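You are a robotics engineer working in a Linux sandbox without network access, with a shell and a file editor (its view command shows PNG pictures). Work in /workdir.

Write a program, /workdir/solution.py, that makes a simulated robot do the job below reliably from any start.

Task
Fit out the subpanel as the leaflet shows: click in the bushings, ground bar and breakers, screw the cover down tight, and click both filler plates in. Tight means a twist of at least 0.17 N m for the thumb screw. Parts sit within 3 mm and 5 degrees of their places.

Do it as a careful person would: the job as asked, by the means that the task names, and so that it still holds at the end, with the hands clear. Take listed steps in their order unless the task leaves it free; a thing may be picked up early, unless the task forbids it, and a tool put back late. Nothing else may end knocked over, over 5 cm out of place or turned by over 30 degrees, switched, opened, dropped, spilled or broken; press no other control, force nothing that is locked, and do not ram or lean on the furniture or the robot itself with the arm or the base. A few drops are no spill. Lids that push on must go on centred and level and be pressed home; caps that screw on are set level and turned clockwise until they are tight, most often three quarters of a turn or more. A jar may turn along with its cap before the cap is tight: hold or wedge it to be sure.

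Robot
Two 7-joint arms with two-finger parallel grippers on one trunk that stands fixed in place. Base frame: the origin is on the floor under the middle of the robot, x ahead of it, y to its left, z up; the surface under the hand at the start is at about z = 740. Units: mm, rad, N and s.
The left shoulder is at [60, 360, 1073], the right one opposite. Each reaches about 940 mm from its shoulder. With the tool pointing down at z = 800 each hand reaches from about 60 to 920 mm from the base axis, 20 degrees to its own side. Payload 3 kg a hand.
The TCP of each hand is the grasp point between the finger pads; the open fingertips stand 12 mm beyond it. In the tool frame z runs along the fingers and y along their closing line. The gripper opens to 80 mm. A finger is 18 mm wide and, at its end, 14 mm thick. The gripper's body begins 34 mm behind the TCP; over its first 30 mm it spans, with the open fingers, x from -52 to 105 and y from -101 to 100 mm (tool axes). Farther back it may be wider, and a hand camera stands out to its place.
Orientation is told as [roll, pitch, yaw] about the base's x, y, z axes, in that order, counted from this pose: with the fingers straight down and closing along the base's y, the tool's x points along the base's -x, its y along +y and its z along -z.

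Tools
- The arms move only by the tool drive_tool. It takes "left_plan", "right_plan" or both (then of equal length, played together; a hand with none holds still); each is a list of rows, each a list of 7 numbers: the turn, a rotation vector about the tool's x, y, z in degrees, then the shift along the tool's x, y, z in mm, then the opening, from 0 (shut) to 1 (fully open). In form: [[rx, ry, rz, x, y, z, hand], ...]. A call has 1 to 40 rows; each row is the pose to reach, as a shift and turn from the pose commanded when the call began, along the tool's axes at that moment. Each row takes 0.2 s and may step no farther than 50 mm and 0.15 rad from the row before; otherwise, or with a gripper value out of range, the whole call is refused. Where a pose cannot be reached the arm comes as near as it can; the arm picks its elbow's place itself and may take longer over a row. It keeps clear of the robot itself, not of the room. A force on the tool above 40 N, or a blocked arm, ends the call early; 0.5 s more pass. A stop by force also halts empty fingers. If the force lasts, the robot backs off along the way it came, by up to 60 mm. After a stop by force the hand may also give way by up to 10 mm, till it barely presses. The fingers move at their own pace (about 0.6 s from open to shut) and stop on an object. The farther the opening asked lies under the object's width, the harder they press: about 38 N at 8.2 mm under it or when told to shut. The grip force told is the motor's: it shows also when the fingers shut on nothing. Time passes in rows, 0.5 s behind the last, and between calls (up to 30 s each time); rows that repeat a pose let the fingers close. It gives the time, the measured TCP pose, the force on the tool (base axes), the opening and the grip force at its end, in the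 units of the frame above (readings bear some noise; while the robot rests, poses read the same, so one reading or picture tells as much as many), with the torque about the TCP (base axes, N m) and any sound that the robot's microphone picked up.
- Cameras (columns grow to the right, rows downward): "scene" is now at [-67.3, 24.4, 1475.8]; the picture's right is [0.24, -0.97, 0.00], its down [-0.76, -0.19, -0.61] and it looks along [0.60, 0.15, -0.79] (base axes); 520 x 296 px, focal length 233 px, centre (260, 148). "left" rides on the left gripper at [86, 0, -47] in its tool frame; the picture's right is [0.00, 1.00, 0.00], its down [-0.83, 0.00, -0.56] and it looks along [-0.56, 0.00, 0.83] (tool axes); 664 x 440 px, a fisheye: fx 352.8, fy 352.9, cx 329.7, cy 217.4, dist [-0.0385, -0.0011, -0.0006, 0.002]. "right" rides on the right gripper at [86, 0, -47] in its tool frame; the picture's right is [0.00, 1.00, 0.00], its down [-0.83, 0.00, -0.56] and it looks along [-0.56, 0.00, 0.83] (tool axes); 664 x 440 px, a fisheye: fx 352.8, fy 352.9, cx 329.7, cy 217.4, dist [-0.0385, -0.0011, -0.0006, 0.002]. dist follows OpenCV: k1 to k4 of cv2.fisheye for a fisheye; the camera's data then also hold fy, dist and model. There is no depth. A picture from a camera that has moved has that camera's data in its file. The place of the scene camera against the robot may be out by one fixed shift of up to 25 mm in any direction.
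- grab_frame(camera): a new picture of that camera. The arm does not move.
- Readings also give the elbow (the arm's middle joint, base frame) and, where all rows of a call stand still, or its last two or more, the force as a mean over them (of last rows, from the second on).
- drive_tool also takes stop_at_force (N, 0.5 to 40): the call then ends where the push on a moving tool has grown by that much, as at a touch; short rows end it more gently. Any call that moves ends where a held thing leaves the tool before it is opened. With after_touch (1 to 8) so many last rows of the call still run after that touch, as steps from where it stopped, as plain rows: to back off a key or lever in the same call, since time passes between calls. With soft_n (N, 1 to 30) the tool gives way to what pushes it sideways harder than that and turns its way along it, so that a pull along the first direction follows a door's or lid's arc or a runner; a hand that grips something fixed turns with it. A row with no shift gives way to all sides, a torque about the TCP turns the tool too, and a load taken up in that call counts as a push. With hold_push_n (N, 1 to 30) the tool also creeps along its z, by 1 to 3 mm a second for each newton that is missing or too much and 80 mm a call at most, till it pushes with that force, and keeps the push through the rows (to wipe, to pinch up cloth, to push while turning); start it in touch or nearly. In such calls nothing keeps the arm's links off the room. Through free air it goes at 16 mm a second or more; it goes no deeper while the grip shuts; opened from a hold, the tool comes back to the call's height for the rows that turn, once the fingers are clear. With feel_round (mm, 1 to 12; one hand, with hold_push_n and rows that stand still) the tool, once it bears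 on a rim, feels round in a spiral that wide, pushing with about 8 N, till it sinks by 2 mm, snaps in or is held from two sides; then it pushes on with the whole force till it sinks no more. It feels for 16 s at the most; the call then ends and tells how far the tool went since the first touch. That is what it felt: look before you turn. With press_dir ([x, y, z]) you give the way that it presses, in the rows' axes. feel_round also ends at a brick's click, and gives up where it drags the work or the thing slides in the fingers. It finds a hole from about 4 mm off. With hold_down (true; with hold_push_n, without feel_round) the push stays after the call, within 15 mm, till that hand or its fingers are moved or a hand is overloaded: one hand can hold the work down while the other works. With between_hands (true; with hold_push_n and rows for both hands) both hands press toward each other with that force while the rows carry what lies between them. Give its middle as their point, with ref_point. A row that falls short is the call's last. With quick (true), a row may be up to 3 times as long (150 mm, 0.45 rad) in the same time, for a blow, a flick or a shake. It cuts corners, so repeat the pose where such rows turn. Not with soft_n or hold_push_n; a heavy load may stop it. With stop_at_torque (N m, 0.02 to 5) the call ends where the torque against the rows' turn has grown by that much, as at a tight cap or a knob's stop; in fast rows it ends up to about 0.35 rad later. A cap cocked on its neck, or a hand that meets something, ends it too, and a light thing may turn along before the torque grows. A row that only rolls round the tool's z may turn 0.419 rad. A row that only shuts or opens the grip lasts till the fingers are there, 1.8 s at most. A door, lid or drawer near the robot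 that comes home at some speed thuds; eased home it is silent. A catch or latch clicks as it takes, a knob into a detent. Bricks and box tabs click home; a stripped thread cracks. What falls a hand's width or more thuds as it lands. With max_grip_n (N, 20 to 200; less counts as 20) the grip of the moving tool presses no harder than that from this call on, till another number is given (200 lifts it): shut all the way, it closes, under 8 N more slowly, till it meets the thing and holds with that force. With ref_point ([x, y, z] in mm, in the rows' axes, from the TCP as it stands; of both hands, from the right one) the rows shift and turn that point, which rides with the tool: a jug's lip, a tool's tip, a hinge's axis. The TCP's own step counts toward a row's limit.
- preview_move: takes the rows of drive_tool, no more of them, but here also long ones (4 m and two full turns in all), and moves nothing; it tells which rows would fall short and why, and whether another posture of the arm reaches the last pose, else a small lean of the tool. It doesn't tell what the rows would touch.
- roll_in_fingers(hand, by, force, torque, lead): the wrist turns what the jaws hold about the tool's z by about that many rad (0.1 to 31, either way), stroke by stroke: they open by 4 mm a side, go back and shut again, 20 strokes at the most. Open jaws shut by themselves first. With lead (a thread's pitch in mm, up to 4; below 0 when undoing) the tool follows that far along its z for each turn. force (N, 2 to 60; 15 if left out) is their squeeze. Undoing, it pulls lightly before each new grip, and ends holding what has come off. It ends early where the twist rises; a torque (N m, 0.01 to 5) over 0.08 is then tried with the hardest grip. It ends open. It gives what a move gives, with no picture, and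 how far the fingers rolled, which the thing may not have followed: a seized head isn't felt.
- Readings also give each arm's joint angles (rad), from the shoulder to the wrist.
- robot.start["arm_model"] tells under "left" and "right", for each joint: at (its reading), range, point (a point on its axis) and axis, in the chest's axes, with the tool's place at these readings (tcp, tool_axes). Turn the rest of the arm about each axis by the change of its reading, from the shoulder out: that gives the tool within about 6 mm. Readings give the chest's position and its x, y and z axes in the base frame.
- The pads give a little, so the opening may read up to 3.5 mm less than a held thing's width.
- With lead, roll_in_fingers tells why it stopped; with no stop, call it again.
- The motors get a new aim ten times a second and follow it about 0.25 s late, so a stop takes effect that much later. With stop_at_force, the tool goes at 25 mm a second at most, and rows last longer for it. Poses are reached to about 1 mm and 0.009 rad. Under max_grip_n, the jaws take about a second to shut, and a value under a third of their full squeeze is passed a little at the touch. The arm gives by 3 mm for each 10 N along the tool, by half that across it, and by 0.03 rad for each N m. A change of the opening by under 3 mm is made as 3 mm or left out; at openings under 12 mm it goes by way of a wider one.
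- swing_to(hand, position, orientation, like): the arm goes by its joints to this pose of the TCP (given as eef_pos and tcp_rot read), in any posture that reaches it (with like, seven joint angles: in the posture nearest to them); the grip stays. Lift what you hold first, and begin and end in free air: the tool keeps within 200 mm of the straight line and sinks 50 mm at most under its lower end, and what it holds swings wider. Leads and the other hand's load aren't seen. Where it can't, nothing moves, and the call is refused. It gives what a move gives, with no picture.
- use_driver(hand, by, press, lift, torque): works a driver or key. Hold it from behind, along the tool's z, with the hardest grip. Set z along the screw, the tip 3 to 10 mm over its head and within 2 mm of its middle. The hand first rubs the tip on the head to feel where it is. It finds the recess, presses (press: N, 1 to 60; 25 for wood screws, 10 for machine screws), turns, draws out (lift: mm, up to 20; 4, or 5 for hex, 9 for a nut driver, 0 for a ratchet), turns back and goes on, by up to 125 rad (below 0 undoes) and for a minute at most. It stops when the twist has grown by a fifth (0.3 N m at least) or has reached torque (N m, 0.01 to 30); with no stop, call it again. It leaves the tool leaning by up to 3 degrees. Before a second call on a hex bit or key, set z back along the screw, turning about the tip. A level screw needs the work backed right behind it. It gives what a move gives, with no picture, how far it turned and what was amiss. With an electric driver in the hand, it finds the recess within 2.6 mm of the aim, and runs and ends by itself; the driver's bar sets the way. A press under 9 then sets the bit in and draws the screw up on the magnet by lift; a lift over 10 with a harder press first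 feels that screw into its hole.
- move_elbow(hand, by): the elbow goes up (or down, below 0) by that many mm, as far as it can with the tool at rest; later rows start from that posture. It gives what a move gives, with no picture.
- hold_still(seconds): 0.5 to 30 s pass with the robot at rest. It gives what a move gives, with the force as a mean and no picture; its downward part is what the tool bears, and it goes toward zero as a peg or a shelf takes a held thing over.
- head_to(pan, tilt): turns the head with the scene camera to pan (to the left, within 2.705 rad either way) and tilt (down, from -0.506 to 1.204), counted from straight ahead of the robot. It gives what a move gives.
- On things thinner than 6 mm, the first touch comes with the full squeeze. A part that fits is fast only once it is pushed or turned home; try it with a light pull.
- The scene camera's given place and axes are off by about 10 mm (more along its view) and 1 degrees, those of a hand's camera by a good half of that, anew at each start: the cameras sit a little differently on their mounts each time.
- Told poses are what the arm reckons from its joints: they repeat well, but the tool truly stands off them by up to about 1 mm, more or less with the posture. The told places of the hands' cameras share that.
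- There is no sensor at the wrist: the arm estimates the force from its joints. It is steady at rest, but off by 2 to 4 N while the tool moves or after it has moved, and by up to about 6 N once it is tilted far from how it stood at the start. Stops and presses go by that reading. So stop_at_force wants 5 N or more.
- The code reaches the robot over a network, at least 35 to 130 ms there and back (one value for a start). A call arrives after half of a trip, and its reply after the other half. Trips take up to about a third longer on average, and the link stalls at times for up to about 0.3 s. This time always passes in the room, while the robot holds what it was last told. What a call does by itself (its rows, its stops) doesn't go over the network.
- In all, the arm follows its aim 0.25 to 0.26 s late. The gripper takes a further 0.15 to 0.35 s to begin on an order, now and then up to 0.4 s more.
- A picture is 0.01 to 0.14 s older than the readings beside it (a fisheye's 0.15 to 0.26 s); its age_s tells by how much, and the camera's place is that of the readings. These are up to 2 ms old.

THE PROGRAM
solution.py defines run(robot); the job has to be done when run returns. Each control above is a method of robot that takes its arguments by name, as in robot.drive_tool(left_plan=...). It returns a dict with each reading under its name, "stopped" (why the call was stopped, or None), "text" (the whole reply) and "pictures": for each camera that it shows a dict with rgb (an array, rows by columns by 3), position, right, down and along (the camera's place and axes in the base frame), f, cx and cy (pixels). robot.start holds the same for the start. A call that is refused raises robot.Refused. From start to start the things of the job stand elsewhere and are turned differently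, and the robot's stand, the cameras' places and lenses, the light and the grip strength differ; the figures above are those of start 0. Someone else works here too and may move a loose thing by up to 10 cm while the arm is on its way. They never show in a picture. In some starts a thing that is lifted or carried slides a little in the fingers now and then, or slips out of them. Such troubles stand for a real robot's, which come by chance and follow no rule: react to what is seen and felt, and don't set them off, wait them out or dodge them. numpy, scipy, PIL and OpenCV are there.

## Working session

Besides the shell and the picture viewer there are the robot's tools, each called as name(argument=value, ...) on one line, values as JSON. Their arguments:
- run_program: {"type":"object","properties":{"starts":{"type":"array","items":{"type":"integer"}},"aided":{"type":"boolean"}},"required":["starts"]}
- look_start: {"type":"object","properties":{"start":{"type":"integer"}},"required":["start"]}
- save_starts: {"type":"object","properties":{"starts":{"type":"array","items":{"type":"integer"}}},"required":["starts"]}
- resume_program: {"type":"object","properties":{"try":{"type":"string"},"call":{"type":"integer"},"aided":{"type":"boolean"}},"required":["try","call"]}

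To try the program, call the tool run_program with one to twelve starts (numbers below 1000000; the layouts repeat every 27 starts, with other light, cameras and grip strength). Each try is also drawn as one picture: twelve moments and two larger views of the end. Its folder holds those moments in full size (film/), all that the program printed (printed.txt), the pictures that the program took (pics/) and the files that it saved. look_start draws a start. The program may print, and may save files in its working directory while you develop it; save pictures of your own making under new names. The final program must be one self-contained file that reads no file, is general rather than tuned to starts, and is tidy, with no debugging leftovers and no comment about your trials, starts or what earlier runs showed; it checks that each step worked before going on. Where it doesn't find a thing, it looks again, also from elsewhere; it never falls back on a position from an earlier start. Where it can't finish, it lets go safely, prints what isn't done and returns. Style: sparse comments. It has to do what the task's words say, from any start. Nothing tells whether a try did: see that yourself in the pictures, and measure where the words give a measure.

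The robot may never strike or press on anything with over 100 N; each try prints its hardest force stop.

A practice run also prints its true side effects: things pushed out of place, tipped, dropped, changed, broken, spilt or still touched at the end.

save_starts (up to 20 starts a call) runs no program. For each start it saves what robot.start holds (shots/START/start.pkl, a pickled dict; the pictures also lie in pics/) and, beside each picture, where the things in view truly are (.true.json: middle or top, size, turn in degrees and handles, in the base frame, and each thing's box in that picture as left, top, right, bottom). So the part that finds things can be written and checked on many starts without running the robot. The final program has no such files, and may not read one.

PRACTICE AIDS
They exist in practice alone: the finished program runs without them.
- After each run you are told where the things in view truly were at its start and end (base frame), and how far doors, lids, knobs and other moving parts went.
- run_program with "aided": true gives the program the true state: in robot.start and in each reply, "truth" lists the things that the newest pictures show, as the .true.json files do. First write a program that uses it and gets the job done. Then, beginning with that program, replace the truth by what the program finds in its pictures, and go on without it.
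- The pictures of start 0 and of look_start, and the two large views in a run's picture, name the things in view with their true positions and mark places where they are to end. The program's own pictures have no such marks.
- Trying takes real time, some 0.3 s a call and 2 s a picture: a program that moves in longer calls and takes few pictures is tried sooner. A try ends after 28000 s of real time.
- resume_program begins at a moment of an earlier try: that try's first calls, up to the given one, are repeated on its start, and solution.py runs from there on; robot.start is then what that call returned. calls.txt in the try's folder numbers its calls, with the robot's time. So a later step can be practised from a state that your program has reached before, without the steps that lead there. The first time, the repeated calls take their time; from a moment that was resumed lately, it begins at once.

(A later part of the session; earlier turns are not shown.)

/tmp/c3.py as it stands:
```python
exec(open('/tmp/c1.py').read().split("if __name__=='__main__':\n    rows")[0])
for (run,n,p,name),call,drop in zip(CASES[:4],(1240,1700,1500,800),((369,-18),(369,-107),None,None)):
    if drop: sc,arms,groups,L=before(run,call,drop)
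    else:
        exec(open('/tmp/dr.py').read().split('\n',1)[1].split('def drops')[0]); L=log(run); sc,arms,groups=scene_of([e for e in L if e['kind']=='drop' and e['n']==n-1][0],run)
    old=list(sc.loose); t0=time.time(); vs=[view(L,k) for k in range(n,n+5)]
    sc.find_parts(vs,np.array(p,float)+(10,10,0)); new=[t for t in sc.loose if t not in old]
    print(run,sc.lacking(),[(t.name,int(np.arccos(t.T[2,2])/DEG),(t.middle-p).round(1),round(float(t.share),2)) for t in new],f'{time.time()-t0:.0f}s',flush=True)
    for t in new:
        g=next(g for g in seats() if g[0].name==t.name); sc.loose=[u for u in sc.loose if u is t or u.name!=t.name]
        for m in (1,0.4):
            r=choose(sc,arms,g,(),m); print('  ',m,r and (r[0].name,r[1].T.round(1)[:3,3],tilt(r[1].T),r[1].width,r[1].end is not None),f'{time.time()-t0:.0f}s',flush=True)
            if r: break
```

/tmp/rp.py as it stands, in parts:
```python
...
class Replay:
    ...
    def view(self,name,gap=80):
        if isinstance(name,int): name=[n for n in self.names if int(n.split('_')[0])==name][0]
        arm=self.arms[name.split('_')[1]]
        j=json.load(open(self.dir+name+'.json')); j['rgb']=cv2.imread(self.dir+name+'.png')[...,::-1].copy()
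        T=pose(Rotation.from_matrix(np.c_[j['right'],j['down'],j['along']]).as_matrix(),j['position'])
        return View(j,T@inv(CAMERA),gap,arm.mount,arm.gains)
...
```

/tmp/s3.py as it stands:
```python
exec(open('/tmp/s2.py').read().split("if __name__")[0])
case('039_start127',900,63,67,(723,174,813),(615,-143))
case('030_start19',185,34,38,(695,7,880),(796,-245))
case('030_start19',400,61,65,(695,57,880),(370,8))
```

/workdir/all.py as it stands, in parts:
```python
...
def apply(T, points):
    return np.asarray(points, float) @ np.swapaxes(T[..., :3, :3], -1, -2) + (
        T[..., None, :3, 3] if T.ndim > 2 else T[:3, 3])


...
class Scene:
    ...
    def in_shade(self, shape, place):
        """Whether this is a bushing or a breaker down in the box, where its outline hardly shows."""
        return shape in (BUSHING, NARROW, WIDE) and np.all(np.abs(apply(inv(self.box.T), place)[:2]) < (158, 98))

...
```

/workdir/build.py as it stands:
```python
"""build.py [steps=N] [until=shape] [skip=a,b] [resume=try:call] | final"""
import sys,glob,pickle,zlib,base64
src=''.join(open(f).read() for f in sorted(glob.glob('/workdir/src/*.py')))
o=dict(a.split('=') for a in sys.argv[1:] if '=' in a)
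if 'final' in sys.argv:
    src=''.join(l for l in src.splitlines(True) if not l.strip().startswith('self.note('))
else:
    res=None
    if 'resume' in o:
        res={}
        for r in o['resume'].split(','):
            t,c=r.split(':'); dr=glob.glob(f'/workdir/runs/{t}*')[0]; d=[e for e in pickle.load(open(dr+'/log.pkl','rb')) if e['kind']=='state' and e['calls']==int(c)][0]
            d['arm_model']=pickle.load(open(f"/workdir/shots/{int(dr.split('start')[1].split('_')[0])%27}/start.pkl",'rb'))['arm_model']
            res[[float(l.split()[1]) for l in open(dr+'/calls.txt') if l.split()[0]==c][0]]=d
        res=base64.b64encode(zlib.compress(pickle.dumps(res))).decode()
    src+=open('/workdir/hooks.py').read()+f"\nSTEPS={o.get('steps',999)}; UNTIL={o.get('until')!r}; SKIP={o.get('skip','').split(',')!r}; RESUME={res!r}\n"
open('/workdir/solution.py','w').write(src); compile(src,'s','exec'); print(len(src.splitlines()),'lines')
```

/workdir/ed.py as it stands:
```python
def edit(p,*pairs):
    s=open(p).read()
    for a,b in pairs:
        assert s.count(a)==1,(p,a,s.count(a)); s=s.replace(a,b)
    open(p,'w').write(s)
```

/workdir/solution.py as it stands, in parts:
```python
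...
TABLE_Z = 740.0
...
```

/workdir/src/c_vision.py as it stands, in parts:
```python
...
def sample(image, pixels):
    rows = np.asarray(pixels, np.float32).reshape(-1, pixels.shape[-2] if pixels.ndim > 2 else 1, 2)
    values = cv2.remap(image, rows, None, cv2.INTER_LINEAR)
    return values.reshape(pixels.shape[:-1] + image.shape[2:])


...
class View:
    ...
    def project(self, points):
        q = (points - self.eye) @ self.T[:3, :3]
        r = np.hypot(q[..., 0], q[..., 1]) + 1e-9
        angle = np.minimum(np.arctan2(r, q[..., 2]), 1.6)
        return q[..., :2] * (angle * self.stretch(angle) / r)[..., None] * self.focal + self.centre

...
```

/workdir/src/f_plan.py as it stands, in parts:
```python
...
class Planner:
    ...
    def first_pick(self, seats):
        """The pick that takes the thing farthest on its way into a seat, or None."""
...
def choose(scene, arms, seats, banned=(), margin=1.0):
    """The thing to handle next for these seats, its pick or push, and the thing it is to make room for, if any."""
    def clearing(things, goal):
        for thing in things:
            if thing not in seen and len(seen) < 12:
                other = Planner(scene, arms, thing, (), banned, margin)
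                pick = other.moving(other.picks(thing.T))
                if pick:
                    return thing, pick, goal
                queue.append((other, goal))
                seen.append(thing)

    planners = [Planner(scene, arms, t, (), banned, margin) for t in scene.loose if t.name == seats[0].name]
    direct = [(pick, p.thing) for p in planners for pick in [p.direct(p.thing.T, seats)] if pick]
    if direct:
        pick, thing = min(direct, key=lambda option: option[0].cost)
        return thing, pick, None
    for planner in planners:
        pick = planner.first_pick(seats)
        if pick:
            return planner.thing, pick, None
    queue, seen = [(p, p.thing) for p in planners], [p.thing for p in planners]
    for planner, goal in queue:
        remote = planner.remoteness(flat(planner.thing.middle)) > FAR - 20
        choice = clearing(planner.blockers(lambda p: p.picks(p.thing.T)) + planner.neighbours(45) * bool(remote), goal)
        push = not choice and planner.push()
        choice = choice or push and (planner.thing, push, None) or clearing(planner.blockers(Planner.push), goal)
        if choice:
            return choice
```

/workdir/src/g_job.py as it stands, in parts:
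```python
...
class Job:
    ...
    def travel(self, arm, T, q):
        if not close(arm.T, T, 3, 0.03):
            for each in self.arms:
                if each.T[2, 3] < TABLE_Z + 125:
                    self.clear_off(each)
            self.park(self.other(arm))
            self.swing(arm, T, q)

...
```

```bash
cd /workdir; sed -n 560,701p src/c_vision.py
```

```text
        return cost

    return best_poses(shape, scattered(shape.middle, centre, 0.2 * shape.radius, random), rate, random)


def stray_places(taken, grid, shape, allowed, ground):
    """Up to two places on the ground's relief where the views show a shape's look, and no thing explains it."""
    floor = ndimage.gaussian_filter(ground.grid.read(ground.heights, grid.points(0)), 1.5)
    points = grid.points(TABLE_Z) + (floor + min(0.4 * shape.radius, 15))[..., None] * Z
    _, bare, alike = votes(taken, points,
                           lambda view: (view.valid, view.looks["table"], view.looks[shape.look] & ~taken[view]))
    evidence, places = ndimage.gaussian_filter((alike - bare).clip(0) * allowed, 0.3 * shape.radius / grid.cell), []
    while len(places) < 2 and evidence.max() > 0.06:
        places.append(points[np.unravel_index(evidence.argmax(), grid.shape)])
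        evidence[np.linalg.norm((points - places[-1])[..., :2], axis=2) < 1.5 * shape.radius] = 0
    return places


def laid_flat(shape, T, ground):
    """The pose nearest to this one in which a shape rests level on the ground's relief."""
    ups = np.vstack([(rest @ shape.alike)[:, 2, :3] for rest in shape.rests]) @ T[:3, :3].T
    T = about(apply(T, shape.middle), pose(Rotation.align_vectors(Z, ups[ups[:, 2].argmax()])[0].as_matrix())) @ T
    return raised(T, -ground.clearance(apply(T, shape.skin)))


def levelled(thing, taken, ground, within):
    """A roughly fitted thing, turned level about its middle if it is within that angle of it, and inspected."""
    level = laid_flat(thing.shape, thing.T, ground)
    if apart(thing.T, level)[1] < within:
        thing.T = shift(apply(thing.T - level, thing.shape.middle)) @ level
    inspect(thing, taken)
    return thing


def detect_stray(taken, places, shape, ground):
    """A thing of this shape that leans, or lies on something, at one of the places; or None."""
    merits = {}
    for centre in places:
        seen_in = views_of(taken, Thing(shape, shift(centre - shape.middle)))
        for T in stray_poses(shape, seen_in, centre, ground) if len(seen_in) > 2 else ():
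            free = fit(shape, T, seen_in, FREE, (5, 4, 3, 2, 1.5))
            level = fit(shape, laid_flat(shape, free[0], ground), seen_in, reaches=(4, 2.5, 1.5))
            for (T, share), favour in ((free, 1), (level, 1.15)):
                gain, new, bare = agreement(shape, T, seen_in)
                if share > 0.35 and new > 0.5 and bare < 0.1 and ground.clearance(apply(T, shape.skin)) > -8:
                    merits[Thing(shape, T, share=share)] = favour * gain * share ** 1.5
    thing = max(merits, key=merits.get, default=None)
    if thing:
        inspect(thing, views_of(taken, thing))
    return thing


def detect_shaded(taken, places, shape, ground):
    """A pale thing at one of the places down in the box, where only faces that look up are lit; or None."""
    points, normals = shape.surface
    solid = np.all([s.depth(points) > 0.01 for s in shape.solids if s.look == "hole"], axis=0)
    pale = {view: cv2.GaussianBlur(np.float32((2 * view.looks["pale"] - 1) * (view.valid & ~other)), (0, 0), 1)
            for view, other in taken.items()}

    def match(poses):
        """How much of the lit faces the views show pale and of the bore dark, and how much they could."""
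        at, facing = apply(poses, points), normals @ poses[:, :3, :3].swapaxes(1, 2)
        lit = np.where(solid, np.clip(1.6 * facing[..., 2] + 0.15, 0, 1), -1)
        shown = [lit * (unit(view.eye - at) * facing).sum(2).clip(0) * sample(image, view.project(at))
                 for view, image in pale.items()]
        return np.mean(shown, axis=(0, 2)), np.abs(shown).mean((0, 2))

    def rate(poses):
        gap = ground.clearance(apply(poses, points))
        poses[:, 2, 3] += gap.clip(-3 * poses[:, 2, 2] - 3.5, 1) - gap      # the neck may sink into a hole
        return -match(poses)[0]

    random = np.random.default_rng(0)
    poses = np.array([best_poses(shape, scattered(shape.middle, centre, 4, random), rate, random, FINELY)[0]
                      for centre in places])
    score, most, T = max(zip(*match(poses), poses), key=lambda row: row[0])
    if score < max(0.04, 0.5 * most):
        return None
    return levelled(Thing(shape, T, share=score / most - 0.3), taken, ground, 0.2)


def faint_clues(view, coloured):
    """Layers that show edges (as doubled angles), toggle colour outside a mask, and plain dark faces."""
    slope = flat(np.dstack(np.gradient(np.log(cv2.GaussianBlur(view.image.sum(2), (0, 0), 0.8) + 20))[::-1]))
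    edge = slope ** 2 / (np.abs(slope) ** 2 + 0.025 ** 2)
    toggle = np.where(grow(coloured, 2), 0.3, grow(grow(view.looks["toggle"], -1), 1))
    plain = view.looks["dark"] * (1.6 - np.abs(edge)) - 1
    sharp = np.float32(np.dstack([edge.real, edge.imag, toggle, plain]) * view.valid[..., None])
    return (sharp + cv2.GaussianBlur(sharp, (0, 0), 2.5)) / 2


def detect_fallen(views, box, known, shape, ground):
    """A breaker that has fallen into the box, found by its toggle and fitted to the edges round it; or None."""
    coloured = [([STRIP], box.T)] + [(t.shape.solids[1:], t.T) for t in known if t.colour]
    layers = {view: faint_clues(view, np.any([view.cover(*part) for part in coloured], axis=0)) for view in views}
    places = apply(box.T, np.moveaxis(np.mgrid[-160:161:4, -100:101:4, 15:111:5], 0, -1))
    share = ndimage.gaussian_filter(votes(views, places, lambda v: (v.valid, layers[v][..., 2] > 0.6))[1], 0.8)
    if share.max() < 0.25:
        return None
    case, top, knob = shape.solids
    edges = np.vstack([a.edges[b.depth(a.edges[:, 0]) > 0.1] for a, b in ((case, top), (top, case))])
    points, tangents, n, m = edges[::2].transpose(1, 0, 2)
    faces, normals = (a[case.depth(shape.surface[0]) < 11][::6] for a in shape.surface)
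    knob = knob.skin(9)

    def match(poses, view):
        """How well a view bears out the edges, the faces and the toggle."""
        eye, at = apply(inv(poses), view.eye[None]), view.project(apply(poses, points))
        along = flat(view.project(apply(poses, points + tangents)) - at)
        seen = (((eye - points) * n).sum(2) > 0) | (((eye - points) * m).sum(2) > 0)
        edge = -(flat(sample(layers[view], at)) * (along.conj() / (np.abs(along) + 0.2)) ** 2).real
        facing = (unit(eye - faces) * normals).sum(2).clip(0)
        plain, toggle = (sample(layers[view], view.project(apply(poses, p)))[..., k] for p, k in ((faces, 3), (knob, 2)))
        return (edge * seen).mean(1), np.average(plain, 1, facing), toggle.mean(1)

    def rate(poses):
        gap = ground.clearance(apply(poses, np.vstack([shape.corners, points[::2]])))
        poses[:, 2, 3] += gap.clip(-10, 3) - gap
        return -np.array([5, 1, 1]) @ sum(np.array(match(poses, view)) for view in views)

    random = np.random.default_rng(0)
    poses = scattered(knob.mean(0), places.reshape(-1, 3)[share.argmax()], (4, 4, 8), random, 12000)
    T = best_poses(shape, poses, rate, random, FINELY)[0]
    edge, _, toggle = np.mean([match(T[None], view) for view in views], axis=(0, 2))
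    if edge < 0.09 or toggle < 0.3:
        return None
    return levelled(Thing(shape, T, share=0.37 + edge), taken_by([], views), ground, 0.1)


def polish(thing, views, things):
    """Fits a thing again among its neighbours, and lets it lean or stand higher if the views insist."""
    near = [t for t in things if t is not thing and np.linalg.norm(t.middle - thing.middle) < t.shape.radius + 150]
    seen_in = views_of(taken_by(near, views), thing)
    if not seen_in:
        return
    thing.T, thing.share = fit(thing.shape, thing.T, seen_in, reaches=(3, 1.5))
    if thing.shape in PARTS and thing.share < 0.85:
        T, share = fit(thing.shape, thing.T, seen_in, FREE, (5, 4, 3, 2, 1.5))
        moved = apply(T, thing.shape.corners)[:, 2] - apply(thing.T, thing.shape.corners)[:, 2]
        if share > thing.share + 0.12 and moved.max() > 2.5 and moved.min() > -2.5:
            thing.T, thing.share = T, share
    inspect(thing, seen_in)
```

```bash
cd /workdir; export OMP_NUM_THREADS=1; python - <<'E'
from ed import edit
edit('src/c_vision.py',("""        plain, toggle = (sample(layers[view], view.project(apply(poses, p)))[..., k] for p, k in ((faces, 3), (knob, 2)))
        return (edge * seen).mean(1), np.average(plain, 1, facing), toggle.mean(1)
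""","""        on_faces, on_knob = (sample(layers[view], view.project(apply(poses, p))) for p in (faces, knob))
        return (edge * seen).mean(1), np.average(on_faces[..., 3], 1, facing), on_knob[..., 2].mean(1)
"""))
edit('src/f_plan.py',("""    direct = [(pick, p.thing) for p in planners for pick in [p.direct(p.thing.T, seats)] if pick]
    if direct:
        pick, thing = min(direct, key=lambda option: option[0].cost)
        return thing, pick, None
    for planner in planners:
        pick = planner.first_pick(seats)
        if pick:
            return planner.thing, pick, None
""","""    fallen = [p for p in planners if scene.in_shade(p.thing.shape, p.thing.middle)]     # these may block a seat
    for some in (fallen, [p for p in planners if p not in fallen]):
        direct = [(pick, p.thing) for p in some for pick in [p.direct(p.thing.T, seats)] if pick]
        if direct:
            pick, thing = min(direct, key=lambda option: option[0].cost)
            return thing, pick, None
        for planner in some:
            pick = planner.first_pick(seats)
            if pick:
                return planner.thing, pick, None
"""))
E
python build.py; (timeout 280 python /tmp/c3.py 2>&1 | tail -12) & (timeout 280 python /tmp/s3.py 2>&1 | tail -12); wait
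```

```text
2888 lines
039_start127 [] [('thumb screw', array([-0.88,  0.44,  0.17]), array([729. , 171. , 822.5]), np.float64(0.75))]
030_start19 [] [('thumb screw', array([-0., -0.,  1.]), array([695.8,   6.8, 826. ]), np.float64(0.7))]
030_start19 [] [('filler plate', array([ 0., -0.,  1.]), array([695.9,  59.9, 821.8]), np.float64(0.89))]
   0.4 None 43s
048_start169 ['red breaker', 'bushing', 'ground bar'] [('blue breaker', 89, array([ 1.7,  0.5, -1.6]), 0.58), ('bushing', 89, array([ 71.8,  -4.1, -24.4]), 0.28)] 24s
   1 ('blue breaker', array([600.7, -85.8, 792.5]), 7, np.int64(42), False) 25s
   1 None 31s
   0.4 None 36s
048_start170 ['red breaker', 'bushing', 'ground bar'] [('yellow breaker', 10, array([-0.4,  2.6,  0.6]), 0.56)] 24s
   1 ('yellow breaker', array([532.4,  50.6, 811.2]), 3, np.int64(18), False) 25s
048_start168 ['bushing'] [('orange double breaker', 136, array([0.7, 1.5, 0.6]), 0.87), ('bushing', 89, array([  15.7, -172.7,  -13.2]), 0.45)] 12s
   1 None 15s
   0.4 None 15s
   1 None 21s
   0.4 ('bushing', array([655.5, 107.7, 772.9]), 15, np.float64(27.4), False) 21s
```

```bash
cd /workdir; python build.py "skip=bushing,ground bar" && cat exps/stress.py >> solution.py && echo "SEED=1; WEIGHTS=[0.45,0.3,0.25]; CHANCE.update({'cover':0,'double breaker':0.15,'breaker':0.15,'thumb screw':0.5,'filler plate':0.6})" >> solution.py
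```

```text
2888 lines
```

run_program(starts=[172,173,174,175], aided=true)

```text
start 172: the program ran to its end; ended at 6 s after 4 calls; force stops 0; side effects: none; picture: runs/051_start172/film.png
truly, at the start (base frame, mm): panel cover middle [582.0, 415.0, 759.0], turned 104.0 degrees; cable bushing middle [854.0, -310.0, 751.0], turned 148.0 degrees; cable bushing middle [861.0, -369.0, 751.0], turned -151.0 degrees; cable bushing middle [685.0, -368.0, 751.0], turned 2.0 degrees; ground bar middle [779.0, 279.0, 745.0], turned 88.0 degrees; fifty amp breaker middle [521.0, -202.0, 759.0], turned -155.0 degrees; thirty amp breaker middle [335.0, -229.0, 759.0], turned 68.0 degrees; twenty amp breaker middle [714.0, -490.0, 749.0], turned -126.0 degrees; ground fault breaker middle [444.0, -513.0, 749.0], turned -168.0 degrees; fifteen amp breaker middle [358.0, -376.0, 749.0], turned 102.0 degrees; ground fault breaker middle [334.0, -105.0, 749.0], turned -13.0 degrees; fifteen amp breaker middle [646.0, -255.0, 749.0], turned -154.0 degrees; thumb screw middle [689.0, -170.0, 755.0], turned -108.0 degrees; thumb screw middle [743.0, -209.0, 755.0], turned 76.0 degrees; thumb screw middle [499.0, -403.0, 755.0], turned 85.0 degrees; thumb screw middle [736.0, -178.0, 755.0], turned 101.0 degrees
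truly, at the end (base frame, mm): panel cover middle [582.0, 415.0, 759.0], turned 104.0 degrees; cable bushing middle [854.0, -310.0, 751.0], turned 148.0 degrees; cable bushing middle [861.0, -369.0, 751.0], turned -151.0 degrees; cable bushing middle [685.0, -368.0, 751.0], turned 2.0 degrees; ground bar middle [779.0, 279.0, 745.0], turned 88.0 degrees; fifty amp breaker middle [521.0, -202.0, 759.0], turned -155.0 degrees; thirty amp breaker middle [335.0, -229.0, 759.0], turned 68.0 degrees; twenty amp breaker middle [714.0, -490.0, 749.0], turned -126.0 degrees; ground fault breaker middle [444.0, -513.0, 749.0], turned -168.0 degrees; fifteen amp breaker middle [358.0, -376.0, 749.0], turned 102.0 degrees; ground fault breaker middle [334.0, -105.0, 749.0], turned -13.0 degrees; fifteen amp breaker middle [646.0, -255.0, 749.0], turned -154.0 degrees; thumb screw middle [689.0, -170.0, 755.0], turned -108.0 degrees; thumb screw middle [743.0, -209.0, 755.0], turned 76.0 degrees; thumb screw middle [499.0, -403.0, 755.0], turned 85.0 degrees; thumb screw middle [736.0, -178.0, 755.0], turned 101.0 degrees
Traceback (most recent call last):
  File "solution.py", line 2876, in run
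    try: main(job)
         ~~~~^^^^^
  File "solution.py", line 2929, in main
    job.run()
    ~~~~~~~^^
  File "solution.py", line 2761, in run
    if not self.step():
           ~~~~~~~~~^^
  File "solution.py", line 2927, in stepping
    return step(self)
  File "solution.py", line 2739, in step
    self.survey()
    ~~~~~~~~~~~^^
  File "solution.py", line 2347, in survey
    mine = self.pictures_from(arm, zip(poses[found], postures[found]))
  File "solution.py", line 2334, in pictures_from
    self.travel(arm, T, q)
    ~~~~~~~~~~~^^^^^^^^^^^
  File "solution.py", line 2305, in travel
    self.clear_off(each)
    ~~~~~~~~~~~~~~^^^^^^
  File "solution.py", line 2316, in clear_off
    if height > 5 and self.draw_back(arm, min(25, height) * Z):
                      ~~~~~~~~~~~~~~^^^^^^^^^^^^^^^^^^^^^^^^^^
  File "solution.py", line 2321, in draw_back
    goal, inward = shift(way) @ arm.T, unit((self.scene.box.middle - arm.T[:3, 3]) * (1, 1, 0))
                                             ^^^^^^^^^^^^^^^^^^^^^
AttributeError: 'NoneType' object has no attribute 'middle'
4 END call 4 t 6.4 wall 4 caught 0 MB 136

start 173: the program ran to its end; ended at 6 s after 4 calls; force stops 0; side effects: none; picture: runs/051_start173/film.png
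truly, at the start (base frame, mm): panel cover middle [527.0, 491.0, 759.0], turned -180.0 degrees; cable bushing middle [757.0, -66.0, 751.0], turned 131.0 degrees; cable bushing middle [646.0, -84.0, 751.0], turned 69.0 degrees; cable bushing middle [592.0, -94.0, 751.0], turned -34.0 degrees; cable bushing middle [506.0, -393.0, 751.0], turned 84.0 degrees; ground bar middle [770.0, 210.0, 745.0], turned 55.0 degrees; fifty amp breaker middle [751.0, -218.0, 773.0], turned -119.0 degrees; thirty amp breaker middle [430.0, -2.0, 759.0], turned 63.0 degrees; twenty amp breaker middle [379.0, -144.0, 749.0], turned -136.0 degrees; ground fault breaker middle [615.0, -374.0, 749.0], turned -153.0 degrees; fifteen amp breaker middle [628.0, -231.0, 749.0], turned -136.0 degrees; twenty amp breaker middle [753.0, 15.0, 749.0], turned -86.0 degrees; ground fault breaker middle [507.0, -245.0, 749.0], turned 137.0 degrees; fifteen amp breaker middle [779.0, -383.0, 749.0], turned 122.0 degrees; thumb screw middle [925.0, -160.0, 755.0], turned -50.0 degrees; thumb screw middle [807.0, 100.0, 755.0], turned 67.0 degrees
truly, at the end (base frame, mm): panel cover middle [527.0, 491.0, 759.0], turned -180.0 degrees; cable bushing middle [757.0, -66.0, 751.0], turned 131.0 degrees; cable bushing middle [646.0, -84.0, 751.0], turned 69.0 degrees; cable bushing middle [592.0, -94.0, 751.0], turned -34.0 degrees; cable bushing middle [506.0, -393.0, 751.0], turned 84.0 degrees; ground bar middle [770.0, 210.0, 745.0], turned 55.0 degrees; fifty amp breaker middle [751.0, -218.0, 773.0], turned -119.0 degrees; thirty amp breaker middle [430.0, -2.0, 759.0], turned 63.0 degrees; twenty amp breaker middle [379.0, -144.0, 749.0], turned -136.0 degrees; ground fault breaker middle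 [615.0, -374.0, 749.0], turned -153.0 degrees; fifteen amp breaker middle [628.0, -231.0, 749.0], turned -136.0 degrees; twenty amp breaker middle [753.0, 15.0, 749.0], turned -86.0 degrees; ground fault breaker middle [507.0, -245.0, 749.0], turned 137.0 degrees; fifteen amp breaker middle [779.0, -383.0, 749.0], turned 122.0 degrees; thumb screw middle [925.0, -160.0, 755.0], turned -50.0 degrees; thumb screw middle [807.0, 100.0, 755.0], turned 67.0 degrees
Traceback (most recent call last):
  File "solution.py", line 2876, in run
    try: main(job)
         ~~~~^^^^^
  File "solution.py", line 2929, in main
    job.run()
    ~~~~~~~^^
  File "solution.py", line 2761, in run
    if not self.step():
           ~~~~~~~~~^^
  File "solution.py", line 2927, in stepping
    return step(self)
  File "solution.py", line 2739, in step
    self.survey()
    ~~~~~~~~~~~^^
  File "solution.py", line 2347, in survey
    mine = self.pictures_from(arm, zip(poses[found], postures[found]))
  File "solution.py", line 2334, in pictures_from
    self.travel(arm, T, q)
    ~~~~~~~~~~~^^^^^^^^^^^
  File "solution.py", line 2305, in travel
    self.clear_off(each)
    ~~~~~~~~~~~~~~^^^^^^
  File "solution.py", line 2316, in clear_off
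    if height > 5 and self.draw_back(arm, min(25, height) * Z):
                      ~~~~~~~~~~~~~~^^^^^^^^^^^^^^^^^^^^^^^^^^
  File "solution.py", line 2321, in draw_back
    goal, inward = shift(way) @ arm.T, unit((self.scene.box.middle - arm.T[:3, 3]) * (1, 1, 0))
                                             ^^^^^^^^^^^^^^^^^^^^^
AttributeError: 'NoneType' object has no attribute 'middle'
4 END call 4 t 6.1 wall 4 caught 0 MB 136

start 174: the program ran to its end; ended at 6 s after 4 calls; force stops 0; side effects: none; picture: runs/051_start174/film.png
truly, at the start (base frame, mm): panel cover middle [761.0, 423.0, 759.0], turned -176.0 degrees; cable bushing middle [521.0, -270.0, 751.0], turned -57.0 degrees; cable bushing middle [813.0, -90.0, 751.0], turned 102.0 degrees; cable bushing middle [525.0, -188.0, 751.0], turned -161.0 degrees; cable bushing middle [682.0, -263.0, 751.0], turned 161.0 degrees; ground bar middle [716.0, 8.0, 745.0], turned 109.0 degrees; fifty amp breaker middle [681.0, -342.0, 759.0], turned -89.0 degrees; thirty amp breaker middle [423.0, -61.0, 759.0], turned -3.0 degrees; twenty amp breaker middle [646.0, -480.0, 749.0], turned -36.0 degrees; ground fault breaker middle [909.0, -189.0, 749.0], turned 90.0 degrees; fifteen amp breaker middle [539.0, -426.0, 749.0], turned 104.0 degrees; twenty amp breaker middle [768.0, -493.0, 749.0], turned -22.0 degrees; ground fault breaker middle [419.0, -343.0, 749.0], turned -173.0 degrees; fifteen amp breaker middle [718.0, -137.0, 749.0], turned -145.0 degrees; thumb screw middle [449.0, -199.0, 755.0], turned 172.0 degrees; thumb screw middle [878.0, -255.0, 755.0], turned -30.0 degrees
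truly, at the end (base frame, mm): panel cover middle [761.0, 423.0, 759.0], turned -176.0 degrees; cable bushing middle [521.0, -270.0, 751.0], turned -57.0 degrees; cable bushing middle [813.0, -90.0, 751.0], turned 102.0 degrees; cable bushing middle [525.0, -188.0, 751.0], turned -161.0 degrees; cable bushing middle [682.0, -263.0, 751.0], turned 161.0 degrees; fifty amp breaker middle [681.0, -342.0, 759.0], turned -89.0 degrees; thirty amp breaker middle [423.0, -61.0, 759.0], turned -3.0 degrees; twenty amp breaker middle [646.0, -480.0, 749.0], turned -36.0 degrees; ground fault breaker middle [909.0, -189.0, 749.0], turned 90.0 degrees; fifteen amp breaker middle [539.0, -426.0, 749.0], turned 104.0 degrees; twenty amp breaker middle [768.0, -493.0, 749.0], turned -22.0 degrees; ground fault breaker middle [419.0, -343.0, 749.0], turned -173.0 degrees; fifteen amp breaker middle [718.0, -137.0, 749.0], turned -145.0 degrees; thumb screw middle [449.0, -199.0, 755.0], turned 172.0 degrees; thumb screw middle [878.0, -255.0, 755.0], turned -30.0 degrees; thumb screw middle [610.0, -206.0, 755.0], turned 159.0 degrees
Traceback (most recent call last):
  File "solution.py", line 2876, in run
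    try: main(job)
         ~~~~^^^^^
  File "solution.py", line 2929, in main
    job.run()
    ~~~~~~~^^
  File "solution.py", line 2761, in run
    if not self.step():
           ~~~~~~~~~^^
  File "solution.py", line 2927, in stepping
    return step(self)
  File "solution.py", line 2739, in step
    self.survey()
    ~~~~~~~~~~~^^
  File "solution.py", line 2347, in survey
    mine = self.pictures_from(arm, zip(poses[found], postures[found]))
  File "solution.py", line 2334, in pictures_from
    self.travel(arm, T, q)
    ~~~~~~~~~~~^^^^^^^^^^^
  File "solution.py", line 2305, in travel
    self.clear_off(each)
    ~~~~~~~~~~~~~~^^^^^^
  File "solution.py", line 2316, in clear_off
    if height > 5 and self.draw_back(arm, min(25, height) * Z):
                      ~~~~~~~~~~~~~~^^^^^^^^^^^^^^^^^^^^^^^^^^
  File "solution.py", line 2321, in draw_back
    goal, inward = shift(way) @ arm.T, unit((self.scene.box.middle - arm.T[:3, 3]) * (1, 1, 0))
                                             ^^^^^^^^^^^^^^^^^^^^^
AttributeError: 'NoneType' object has no attribute 'middle'
4 END call 4 t 5.8 wall 4 caught 0 MB 136

start 175: the program ran to its end; ended at 6 s after 4 calls; force stops 0; side effects: none; picture: runs/051_start175/film.png
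truly, at the start (base frame, mm): panel cover middle [626.0, 580.0, 759.0], turned 179.0 degrees; cable bushing middle [520.0, -90.0, 751.0], turned 26.0 degrees; cable bushing middle [551.0, -16.0, 751.0], turned 76.0 degrees; cable bushing middle [483.0, -320.0, 751.0], turned -29.0 degrees; cable bushing middle [692.0, -32.0, 751.0], turned -45.0 degrees; ground bar middle [720.0, 360.0, 745.0], turned 97.0 degrees; fifty amp breaker middle [325.0, -90.0, 759.0], turned -177.0 degrees; thirty amp breaker middle [426.0, 47.0, 759.0], turned 108.0 degrees; twenty amp breaker middle [592.0, -312.0, 749.0], turned -89.0 degrees; ground fault breaker middle [743.0, 126.0, 773.0], turned -4.0 degrees; fifteen amp breaker middle [709.0, -182.0, 749.0], turned 109.0 degrees; twenty amp breaker middle [558.0, -207.0, 749.0], turned 86.0 degrees; ground fault breaker middle [778.0, -298.0, 749.0], turned -34.0 degrees; fifteen amp breaker middle [687.0, -303.0, 749.0], turned 17.0 degrees; thumb screw middle [789.0, -217.0, 755.0], turned 106.0 degrees; thumb screw middle [756.0, -67.0, 755.0], turned -89.0 degrees
truly, at the end (base frame, mm): panel cover middle [626.0, 580.0, 759.0], turned 179.0 degrees; cable bushing middle [520.0, -90.0, 751.0], turned 26.0 degrees; cable bushing middle [551.0, -16.0, 751.0], turned 76.0 degrees; cable bushing middle [483.0, -320.0, 751.0], turned -29.0 degrees; cable bushing middle [692.0, -32.0, 751.0], turned -45.0 degrees; fifty amp breaker middle [325.0, -90.0, 759.0], turned -177.0 degrees; thirty amp breaker middle [426.0, 47.0, 759.0], turned 108.0 degrees; twenty amp breaker middle [592.0, -312.0, 749.0], turned -89.0 degrees; ground fault breaker middle [743.0, 126.0, 773.0], turned -4.0 degrees; fifteen amp breaker middle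 [709.0, -182.0, 749.0], turned 109.0 degrees; twenty amp breaker middle [558.0, -207.0, 749.0], turned 86.0 degrees; ground fault breaker middle [778.0, -298.0, 749.0], turned -34.0 degrees; fifteen amp breaker middle [687.0, -303.0, 749.0], turned 17.0 degrees; thumb screw middle [789.0, -217.0, 755.0], turned 106.0 degrees; thumb screw middle [756.0, -67.0, 755.0], turned -89.0 degrees; thumb screw middle [806.0, 52.0, 755.0], turned 41.0 degrees
Traceback (most recent call last):
  File "solution.py", line 2876, in run
    try: main(job)
         ~~~~^^^^^
  File "solution.py", line 2929, in main
    job.run()
    ~~~~~~~^^
  File "solution.py", line 2761, in run
    if not self.step():
           ~~~~~~~~~^^
  File "solution.py", line 2927, in stepping
    return step(self)
  File "solution.py", line 2739, in step
    self.survey()
    ~~~~~~~~~~~^^
  File "solution.py", line 2347, in survey
    mine = self.pictures_from(arm, zip(poses[found], postures[found]))
  File "solution.py", line 2334, in pictures_from
    self.travel(arm, T, q)
    ~~~~~~~~~~~^^^^^^^^^^^
  File "solution.py", line 2305, in travel
    self.clear_off(each)
    ~~~~~~~~~~~~~~^^^^^^
  File "solution.py", line 2316, in clear_off
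    if height > 5 and self.draw_back(arm, min(25, height) * Z):
                      ~~~~~~~~~~~~~~^^^^^^^^^^^^^^^^^^^^^^^^^^
  File "solution.py", line 2321, in draw_back
    goal, inward = shift(way) @ arm.T, unit((self.scene.box.middle - arm.T[:3, 3]) * (1, 1, 0))
                                             ^^^^^^^^^^^^^^^^^^^^^
AttributeError: 'NoneType' object has no attribute 'middle'
4 END call 4 t 6.0 wall 5 caught 0 MB 135
```

```bash
cd /workdir; grep -n "^HOVER\|^PLAY\|HOVER, " src/*.py | head -3; python - <<'E'
from ed import edit
edit('src/g_job.py',("                if each.T[2, 3] < TABLE_Z + 125:\n","                if self.scene.box and each.T[2, 3] < TABLE_Z + 110:\n"))
E
python build.py "skip=bushing,ground bar" && cat exps/stress.py >> solution.py && echo "SEED=1; WEIGHTS=[0.45,0.3,0.25]; CHANCE.update({'cover':0,'double breaker':0.15,'breaker':0.15,'thumb screw':0.5,'filler plate':0.6})" >> solution.py
```

```text
src/f_plan.py:5:HOVER = 125.0
src/f_plan.py:6:PLAY = 9.0
2888 lines
```

run_program(starts=[172,173,174,175], aided=true)

```text
start 172: the program ran to its end; ended at 2100 s after 874 calls; force stops 0; side effects: none; picture: runs/052_start172/film.png
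truly, at the start (base frame, mm): panel cover middle [582.0, 415.0, 759.0], turned 104.0 degrees; cable bushing middle [854.0, -310.0, 751.0], turned 148.0 degrees; cable bushing middle [861.0, -369.0, 751.0], turned -151.0 degrees; cable bushing middle [685.0, -368.0, 751.0], turned 2.0 degrees; ground bar middle [779.0, 279.0, 745.0], turned 88.0 degrees; fifty amp breaker middle [521.0, -202.0, 759.0], turned -155.0 degrees; thirty amp breaker middle [335.0, -229.0, 759.0], turned 68.0 degrees; twenty amp breaker middle [714.0, -490.0, 749.0], turned -126.0 degrees; ground fault breaker middle [444.0, -513.0, 749.0], turned -168.0 degrees; fifteen amp breaker middle [358.0, -376.0, 749.0], turned 102.0 degrees; ground fault breaker middle [334.0, -105.0, 749.0], turned -13.0 degrees; fifteen amp breaker middle [646.0, -255.0, 749.0], turned -154.0 degrees; thumb screw middle [689.0, -170.0, 755.0], turned -108.0 degrees; thumb screw middle [743.0, -209.0, 755.0], turned 76.0 degrees; thumb screw middle [499.0, -403.0, 755.0], turned 85.0 degrees; thumb screw middle [736.0, -178.0, 755.0], turned 101.0 degrees
truly, at the end (base frame, mm): panel cover middle [582.0, 415.0, 759.0], turned 104.0 degrees; cable bushing middle [854.0, -310.0, 751.0], turned 148.0 degrees; cable bushing middle [861.0, -369.0, 751.0], turned -151.0 degrees; cable bushing middle [685.0, -368.0, 751.0], turned 2.0 degrees; ground bar middle [779.0, 279.0, 745.0], turned 88.0 degrees; fifty amp breaker middle [589.0, 27.0, 790.0], turned 0.0 degrees; thirty amp breaker middle [370.0, 71.0, 773.0], turned 30.0 degrees; twenty amp breaker middle [714.0, -490.0, 749.0], turned -126.0 degrees; ground fault breaker middle [444.0, -513.0, 749.0], turned -168.0 degrees; fifteen amp breaker middle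 [358.0, -376.0, 749.0], turned 102.0 degrees; ground fault breaker middle [334.0, -105.0, 749.0], turned -13.0 degrees; fifteen amp breaker middle [646.0, -255.0, 749.0], turned -154.0 degrees; thumb screw middle [689.0, -170.0, 755.0], turned -108.0 degrees; thumb screw middle [743.0, -209.0, 755.0], turned 76.0 degrees; thumb screw middle [499.0, -403.0, 755.0], turned 85.0 degrees; thumb screw middle [736.0, -178.0, 755.0], turned 101.0 degrees
134 DROP descent orange double breaker [591. 121. 864.] pics 33
137 the orange double breaker slipped out of the right hand
315 GIVE UP orange double breaker slot 1 pics 85
351 the green double breaker does not go into slot 3
393 the green double breaker does not go into slot 3
451 the green double breaker does not go into slot 3
814 the right hand did not get hold of the green double breaker
874 not done: green double breaker in slot 3
874 not done: red breaker in slot 5
874 not done: yellow breaker in slot 6
874 not done: blue breaker in slot 7
874 not done: red breaker in slot 8
874 not done: yellow breaker in slot 9
874 not done: blue breaker in slot 10
874 not done: cover in the box
874 not done: thumb screw in corner 1
874 not done: thumb screw in corner 2
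874 not done: thumb screw in corner 3
874 not done: thumb screw in corner 4
874 not done: filler plate in slot 11
874 not done: filler plate in slot 12
874 END call 874 t 2100.3 wall 2351 caught 0 MB 714

start 173: the program ran to its end; ended at 2900 s after 1229 calls; force stops 0; side effects: none; picture: runs/052_start173/film.png
truly, at the start (base frame, mm): panel cover middle [527.0, 491.0, 759.0], turned -180.0 degrees; cable bushing middle [757.0, -66.0, 751.0], turned 131.0 degrees; cable bushing middle [646.0, -84.0, 751.0], turned 69.0 degrees; cable bushing middle [592.0, -94.0, 751.0], turned -34.0 degrees; cable bushing middle [506.0, -393.0, 751.0], turned 84.0 degrees; ground bar middle [770.0, 210.0, 745.0], turned 55.0 degrees; fifty amp breaker middle [751.0, -218.0, 773.0], turned -119.0 degrees; thirty amp breaker middle [430.0, -2.0, 759.0], turned 63.0 degrees; twenty amp breaker middle [379.0, -144.0, 749.0], turned -136.0 degrees; ground fault breaker middle [615.0, -374.0, 749.0], turned -153.0 degrees; fifteen amp breaker middle [628.0, -231.0, 749.0], turned -136.0 degrees; twenty amp breaker middle [753.0, 15.0, 749.0], turned -86.0 degrees; ground fault breaker middle [507.0, -245.0, 749.0], turned 137.0 degrees; fifteen amp breaker middle [779.0, -383.0, 749.0], turned 122.0 degrees; thumb screw middle [925.0, -160.0, 755.0], turned -50.0 degrees; thumb screw middle [807.0, 100.0, 755.0], turned 67.0 degrees
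truly, at the end (base frame, mm): panel cover middle [527.0, 491.0, 759.0], turned -180.0 degrees; cable bushing middle [757.0, -66.0, 751.0], turned 131.0 degrees; cable bushing middle [646.0, -84.0, 751.0], turned 69.0 degrees; cable bushing middle [592.0, -94.0, 751.0], turned -34.0 degrees; cable bushing middle [506.0, -393.0, 751.0], turned 84.0 degrees; ground bar middle [770.0, 210.0, 745.0], turned 55.0 degrees; fifty amp breaker middle [590.0, 225.0, 799.0], turned -90.0 degrees; thirty amp breaker middle [590.0, 187.0, 799.0], turned -90.0 degrees; twenty amp breaker middle [590.0, 158.0, 799.0], turned -90.0 degrees; ground fault breaker middle [590.0, 139.0, 799.0], turned -90.0 degrees; fifteen amp breaker middle [628.0, -231.0, 749.0], turned -136.0 degrees; twenty amp breaker middle [588.0, 72.0, 785.0], turned 0.0 degrees; ground fault breaker middle [370.0, 71.0, 773.0], turned 90.0 degrees; fifteen amp breaker middle [590.0, 121.0, 799.0], turned -90.0 degrees; thumb screw middle [925.0, -160.0, 755.0], turned -50.0 degrees; thumb screw middle [807.0, 100.0, 755.0], turned 67.0 degrees
271 DROP way yellow breaker [455. 168. 912.] pics 41
274 the yellow breaker slipped out of the right hand
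511 DROP descent red breaker [590.  99. 873.] pics 73
514 the red breaker slipped out of the right hand
639 GIVE UP red breaker slot 8 pics 110
708 the yellow breaker does not go into slot 9
766 the yellow breaker does not go into slot 9
840 the yellow breaker does not go into slot 9
1229 not done: yellow breaker in slot 9
1229 not done: blue breaker in slot 10
1229 not done: cover in the box
1229 not done: thumb screw in corner 1
1229 not done: thumb screw in corner 2
1229 not done: thumb screw in corner 3
1229 not done: thumb screw in corner 4
1229 not done: filler plate in slot 11
1229 not done: filler plate in slot 12
1229 END call 1229 t 2899.8 wall 3104 caught 5 MB 702

start 174: the program ran to its end; ended at 2368 s after 1325 calls; force stops 1, the hardest at 40 N; side effects: none; picture: runs/052_start174/film.png
truly, at the start (base frame, mm): panel cover middle [761.0, 423.0, 759.0], turned -176.0 degrees; cable bushing middle [521.0, -270.0, 751.0], turned -57.0 degrees; cable bushing middle [813.0, -90.0, 751.0], turned 102.0 degrees; cable bushing middle [525.0, -188.0, 751.0], turned -161.0 degrees; cable bushing middle [682.0, -263.0, 751.0], turned 161.0 degrees; ground bar middle [716.0, 8.0, 745.0], turned 109.0 degrees; fifty amp breaker middle [681.0, -342.0, 759.0], turned -89.0 degrees; thirty amp breaker middle [423.0, -61.0, 759.0], turned -3.0 degrees; twenty amp breaker middle [646.0, -480.0, 749.0], turned -36.0 degrees; ground fault breaker middle [909.0, -189.0, 749.0], turned 90.0 degrees; fifteen amp breaker middle [539.0, -426.0, 749.0], turned 104.0 degrees; twenty amp breaker middle [768.0, -493.0, 749.0], turned -22.0 degrees; ground fault breaker middle [419.0, -343.0, 749.0], turned -173.0 degrees; fifteen amp breaker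 middle [718.0, -137.0, 749.0], turned -145.0 degrees; thumb screw middle [449.0, -199.0, 755.0], turned 172.0 degrees; thumb screw middle [878.0, -255.0, 755.0], turned -30.0 degrees
truly, at the end (base frame, mm): panel cover middle [590.0, 29.0, 820.0], turned -90.0 degrees; cable bushing middle [521.0, -270.0, 751.0], turned -57.0 degrees; cable bushing middle [813.0, -90.0, 751.0], turned 102.0 degrees; cable bushing middle [525.0, -188.0, 751.0], turned -161.0 degrees; cable bushing middle [682.0, -263.0, 751.0], turned 161.0 degrees; fifty amp breaker middle [590.0, 125.0, 799.0], turned -90.0 degrees; thirty amp breaker middle [444.0, 81.0, 773.0], turned -116.0 degrees; twenty amp breaker middle [590.0, 1.0, 799.0], turned -90.0 degrees; ground fault breaker middle [590.0, -17.0, 799.0], turned -89.0 degrees; fifteen amp breaker middle [590.0, 21.0, 799.0], turned -91.0 degrees; twenty amp breaker middle [590.0, 59.0, 799.0], turned -90.0 degrees; ground fault breaker middle [590.0, 40.0, 799.0], turned -90.0 degrees; fifteen amp breaker middle [590.0, -36.0, 799.0], turned -90.0 degrees; thumb screw middle [449.0, -199.0, 755.0], turned 172.0 degrees; thumb screw middle [371.0, 220.0, 755.0], turned 60.0 degrees; thumb screw middle [507.0, -113.0, 819.0], turned 83.0 degrees
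199 DROP descent green double breaker [590.  83. 843.] pics 36
202 the green double breaker slipped out of the left hand
416 the left hand did not get hold of the green double breaker
416 GIVE UP green double breaker slot 3 pics 91
502 DROP descent yellow breaker [590.  37. 822.] pics 96
505 the yellow breaker slipped out of the left hand
590 the blue breaker met something on its way down
1114 DROP descent thumb screw [ 507. -115.  909.] pics 163
1117 the thumb screw slipped out of the right hand
1266 GIVE UP thumb screw corner 4 pics 210
1302 the fingers met the cover
1314 the fingers met the cover
1323 the fingers met the cover
1323 no hand reaches the cover
1323 no hand reaches the cover
1323 no hand reaches the cover
1323 no hand reaches the cover
1323 no hand reaches the cover
1323 no hand reaches the cover
1323 no hand reaches the cover
1323 no hand reaches the cover
1323 no hand reaches the cover
1323 no hand reaches the cover
1325 not done: thumb screw in corner 1
1325 not done: thumb screw in corner 2
1325 not done: thumb screw in corner 3
1325 not done: filler plate in slot 11
1325 not done: filler plate in slot 12
1325 END call 1325 t 2368.3 wall 2013 caught 7 MB 762

start 175: the program ran to its end; ended at 3141 s after 1462 calls; force stops 4, the hardest at 43 N; side effects: none; picture: runs/052_start175/film.png
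truly, at the start (base frame, mm): panel cover middle [626.0, 580.0, 759.0], turned 179.0 degrees; cable bushing middle [520.0, -90.0, 751.0], turned 26.0 degrees; cable bushing middle [551.0, -16.0, 751.0], turned 76.0 degrees; cable bushing middle [483.0, -320.0, 751.0], turned -29.0 degrees; cable bushing middle [692.0, -32.0, 751.0], turned -45.0 degrees; ground bar middle [720.0, 360.0, 745.0], turned 97.0 degrees; fifty amp breaker middle [325.0, -90.0, 759.0], turned -177.0 degrees; thirty amp breaker middle [426.0, 47.0, 759.0], turned 108.0 degrees; twenty amp breaker middle [592.0, -312.0, 749.0], turned -89.0 degrees; ground fault breaker middle [743.0, 126.0, 773.0], turned -4.0 degrees; fifteen amp breaker middle [709.0, -182.0, 749.0], turned 109.0 degrees; twenty amp breaker middle [558.0, -207.0, 749.0], turned 86.0 degrees; ground fault breaker middle [778.0, -298.0, 749.0], turned -34.0 degrees; fifteen amp breaker middle [687.0, -303.0, 749.0], turned 17.0 degrees; thumb screw middle [789.0, -217.0, 755.0], turned 106.0 degrees; thumb screw middle [756.0, -67.0, 755.0], turned -89.0 degrees
truly, at the end (base frame, mm): panel cover middle [550.0, 640.0, 759.0], turned -75.0 degrees; cable bushing middle [520.0, -90.0, 751.0], turned 26.0 degrees; cable bushing middle [551.0, -16.0, 751.0], turned 76.0 degrees; cable bushing middle [483.0, -320.0, 751.0], turned -29.0 degrees; cable bushing middle [692.0, -32.0, 751.0], turned -45.0 degrees; fifty amp breaker middle [590.0, 275.0, 799.0], turned -89.0 degrees; thirty amp breaker middle [590.0, 237.0, 799.0], turned -90.0 degrees; twenty amp breaker middle [590.0, 208.0, 799.0], turned -90.0 degrees; ground fault breaker middle [590.0, 189.0, 799.0], turned -90.0 degrees; fifteen amp breaker middle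 [590.0, 171.0, 799.0], turned -90.0 degrees; twenty amp breaker middle [590.0, 152.0, 799.0], turned -90.0 degrees; ground fault breaker middle [509.0, 166.0, 791.0], turned -180.0 degrees; fifteen amp breaker middle [590.0, 114.0, 799.0], turned -90.0 degrees; thumb screw middle [789.0, -217.0, 755.0], turned 106.0 degrees; thumb screw middle [756.0, -67.0, 755.0], turned -89.0 degrees; thumb screw middle [806.0, 52.0, 755.0], turned 41.0 degrees
126 the left hand did not get hold of the orange double breaker
456 DROP hover yellow breaker [568. 164. 924.] pics 52
459 the yellow breaker slipped out of the left hand
595 GIVE UP yellow breaker slot 9 pics 94
678 the cover does not go into the box
831 the cover does not go into the box
1462 not done: cover in the box
1462 not done: thumb screw in corner 1
1462 not done: thumb screw in corner 2
1462 not done: thumb screw in corner 3
1462 not done: thumb screw in corner 4
1462 not done: filler plate in slot 11
1462 not done: filler plate in slot 12
1462 END call 1462 t 3141.3 wall 3092 caught 7 MB 708
```

```bash
cd /workdir; cat f.sh; ./f.sh 052_start172 134 316 150 | head -60
```

```text
#!/bin/bash
# f.sh run from to
grep -v -E '^  File|^    [a-z~^]|^ *~' /workdir/runs/$1*/full.txt | awk -v a=$2 -v b=$3 '{ if (match($0,/^ *\[[0-9]+/)) {c=substr($0,RSTART,RLENGTH); gsub(/[^0-9]/,"",c); c=c+0} else if ($1=="==") c=$3+0; if (c>=a && c<=b) print }' | cut -c1-${4:-150}
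   [158|38] look ['orange double breaker'] [591.  120.7 885.3] [0. 0. 0.]
   [227|60] look ['orange double breaker'] [699.2 -17.2 740. ] [0. 0. 0.]
   [245|65] look ['orange double breaker'] [700.3  59.4 740. ] [0. 0. 0.]
   [263|70] look ['orange double breaker'] [698. -56. 740.] [0. 0. 0.]
   [280|75] look ['orange double breaker'] [210. 428. 755.] [0. 0. 0.]
   [297|80] look ['orange double breaker'] [210. -85. 755.] [0. 0. 0.]
   [315|85] look ['orange double breaker'] [590.9  29.7 774.5] [0. 0. 0.]
GIVE UP orange double breaker slot 1 pics 85
== call 315 t=528 wall=534 green double breaker
  pick green double breaker right [ 353. -210.  766.] tilt 52 w 42.0 
```

```bash
cd /workdir; ./f.sh 052_start173 511 640 150 | head -30; echo ----; ./f.sh 052_start175 456 600 150 | head -30; echo ---; ./f.sh 052_start174 199 417 150 | head -50
```

```text
   [535|78] look ['red breaker'] [590.1  96.9 894. ] [0. 0. 0.]
   [604|100] look ['red breaker'] [210. 431. 755.] [0. 0. 0.]
   [621|105] look ['red breaker'] [210. -88. 755.] [0. 0. 0.]
   [639|110] look ['red breaker'] [589.9 130.6 774.5] [0. 0. 0.]
GIVE UP red breaker slot 8 pics 110
== call 639 t=1124 wall=967 yellow breaker
  pick yellow breaker right [288. 299. 758.] tilt 22 w 41 
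----
   [475|57] look ['yellow breaker'] [568.1 162.  945.2] [0. 0. 0.]
   [545|79] look ['yellow breaker'] [855.9 356.2 748. ] [0. 0. 0.]
   [561|84] look ['yellow breaker'] [210. 425. 755.] [0. 0. 0.]
   [578|89] look ['yellow breaker'] [210. -85. 755.] [0. 0. 0.]
   [595|94] look ['yellow breaker'] [590.1 179.9 774.5] [0. 0. 0.]
GIVE UP yellow breaker slot 9 pics 94
== call 595 t=1091 wall=933 blue breaker
  pick blue breaker right [ 711. -305.  759.] tilt 22 w 42 
---
   [220|41] look ['green double breaker'] [590.2  82.6 865.1] [0. 0. 0.]
   [289|63] look ['green double breaker'] [699.2  12.5 740. ] [0. 0. 0.]
   [304|68] look ['green double breaker'] [700.  -93.2 740. ] [0. 0. 0.]
   [322|73] look ['green double breaker'] [671.5 196.5 740. ] [0. 0. 0.]
   [338|78] look ['green double breaker'] [210. 425. 755.] [0. 0. 0.]
   [355|83] look ['green double breaker'] [210. -91. 755.] [0. 0. 0.]
   [373|88] look [] [590.1  29.6 774.5] [0. 0. 0.]
== call 373 t=650 wall=627 green double breaker
  pick green double breaker left [539.  41. 802.] tilt 8 w 41.0 
   [377|89] pick 0.61 [-0.  0.  0.] [-0. -0. -0.] truth-est [-0.5  1.6  1.9] tilt 91
  put_down  left [365.  14. 766.] tilt 0 w 41.0 
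   [383|89] carry 1 [364.8  13.9 890.4] [ -89.5 -155.9   -0.5]
   [387|89] down -0.78 [-0.1  0.3  0.8] [-0.1 -0.3  0.2]
== call 390 t=689 wall=654 green double breaker
  pick green double breaker left [348. -32. 766.] tilt 52 w 42.0 
   [394|90] pick 0.79 [ 0.   0.6 -0.5] [-0.1  0.   0. ] truth-est [0.2 1.3 0.5] tilt 90
  put_down  left [374.  47. 798.] tilt 37 w 42.0 
   [401|90] carry 1 [373.1  46.6 922.8] [134.2  78.3 -45.1]
   [405|90] down 0.49 [-0.4 -0.1 -0.3] [-0.2 -0.4  0.2]
== call 408 t=721 wall=678 green double breaker
  pick green double breaker left [370.  40. 794.] tilt 0 w 42.0 
   [412|91] pick 1.0 [0.  0.3 0. ] [ 0.   0.  -0.3] truth-est [-0.3  0.2  0. ] tilt 0
   [415|91] miss 0.0 [ 0.2  0.1 -0.2] [-0.1 -0.  -0.2]
the left hand did not get hold of the green double breaker
GIVE UP green double breaker slot 3 pics 91
== call 416 t=734 wall=686 red breaker
  pick red breaker right [ 786. -509.  757.] tilt 15 w 42 
```

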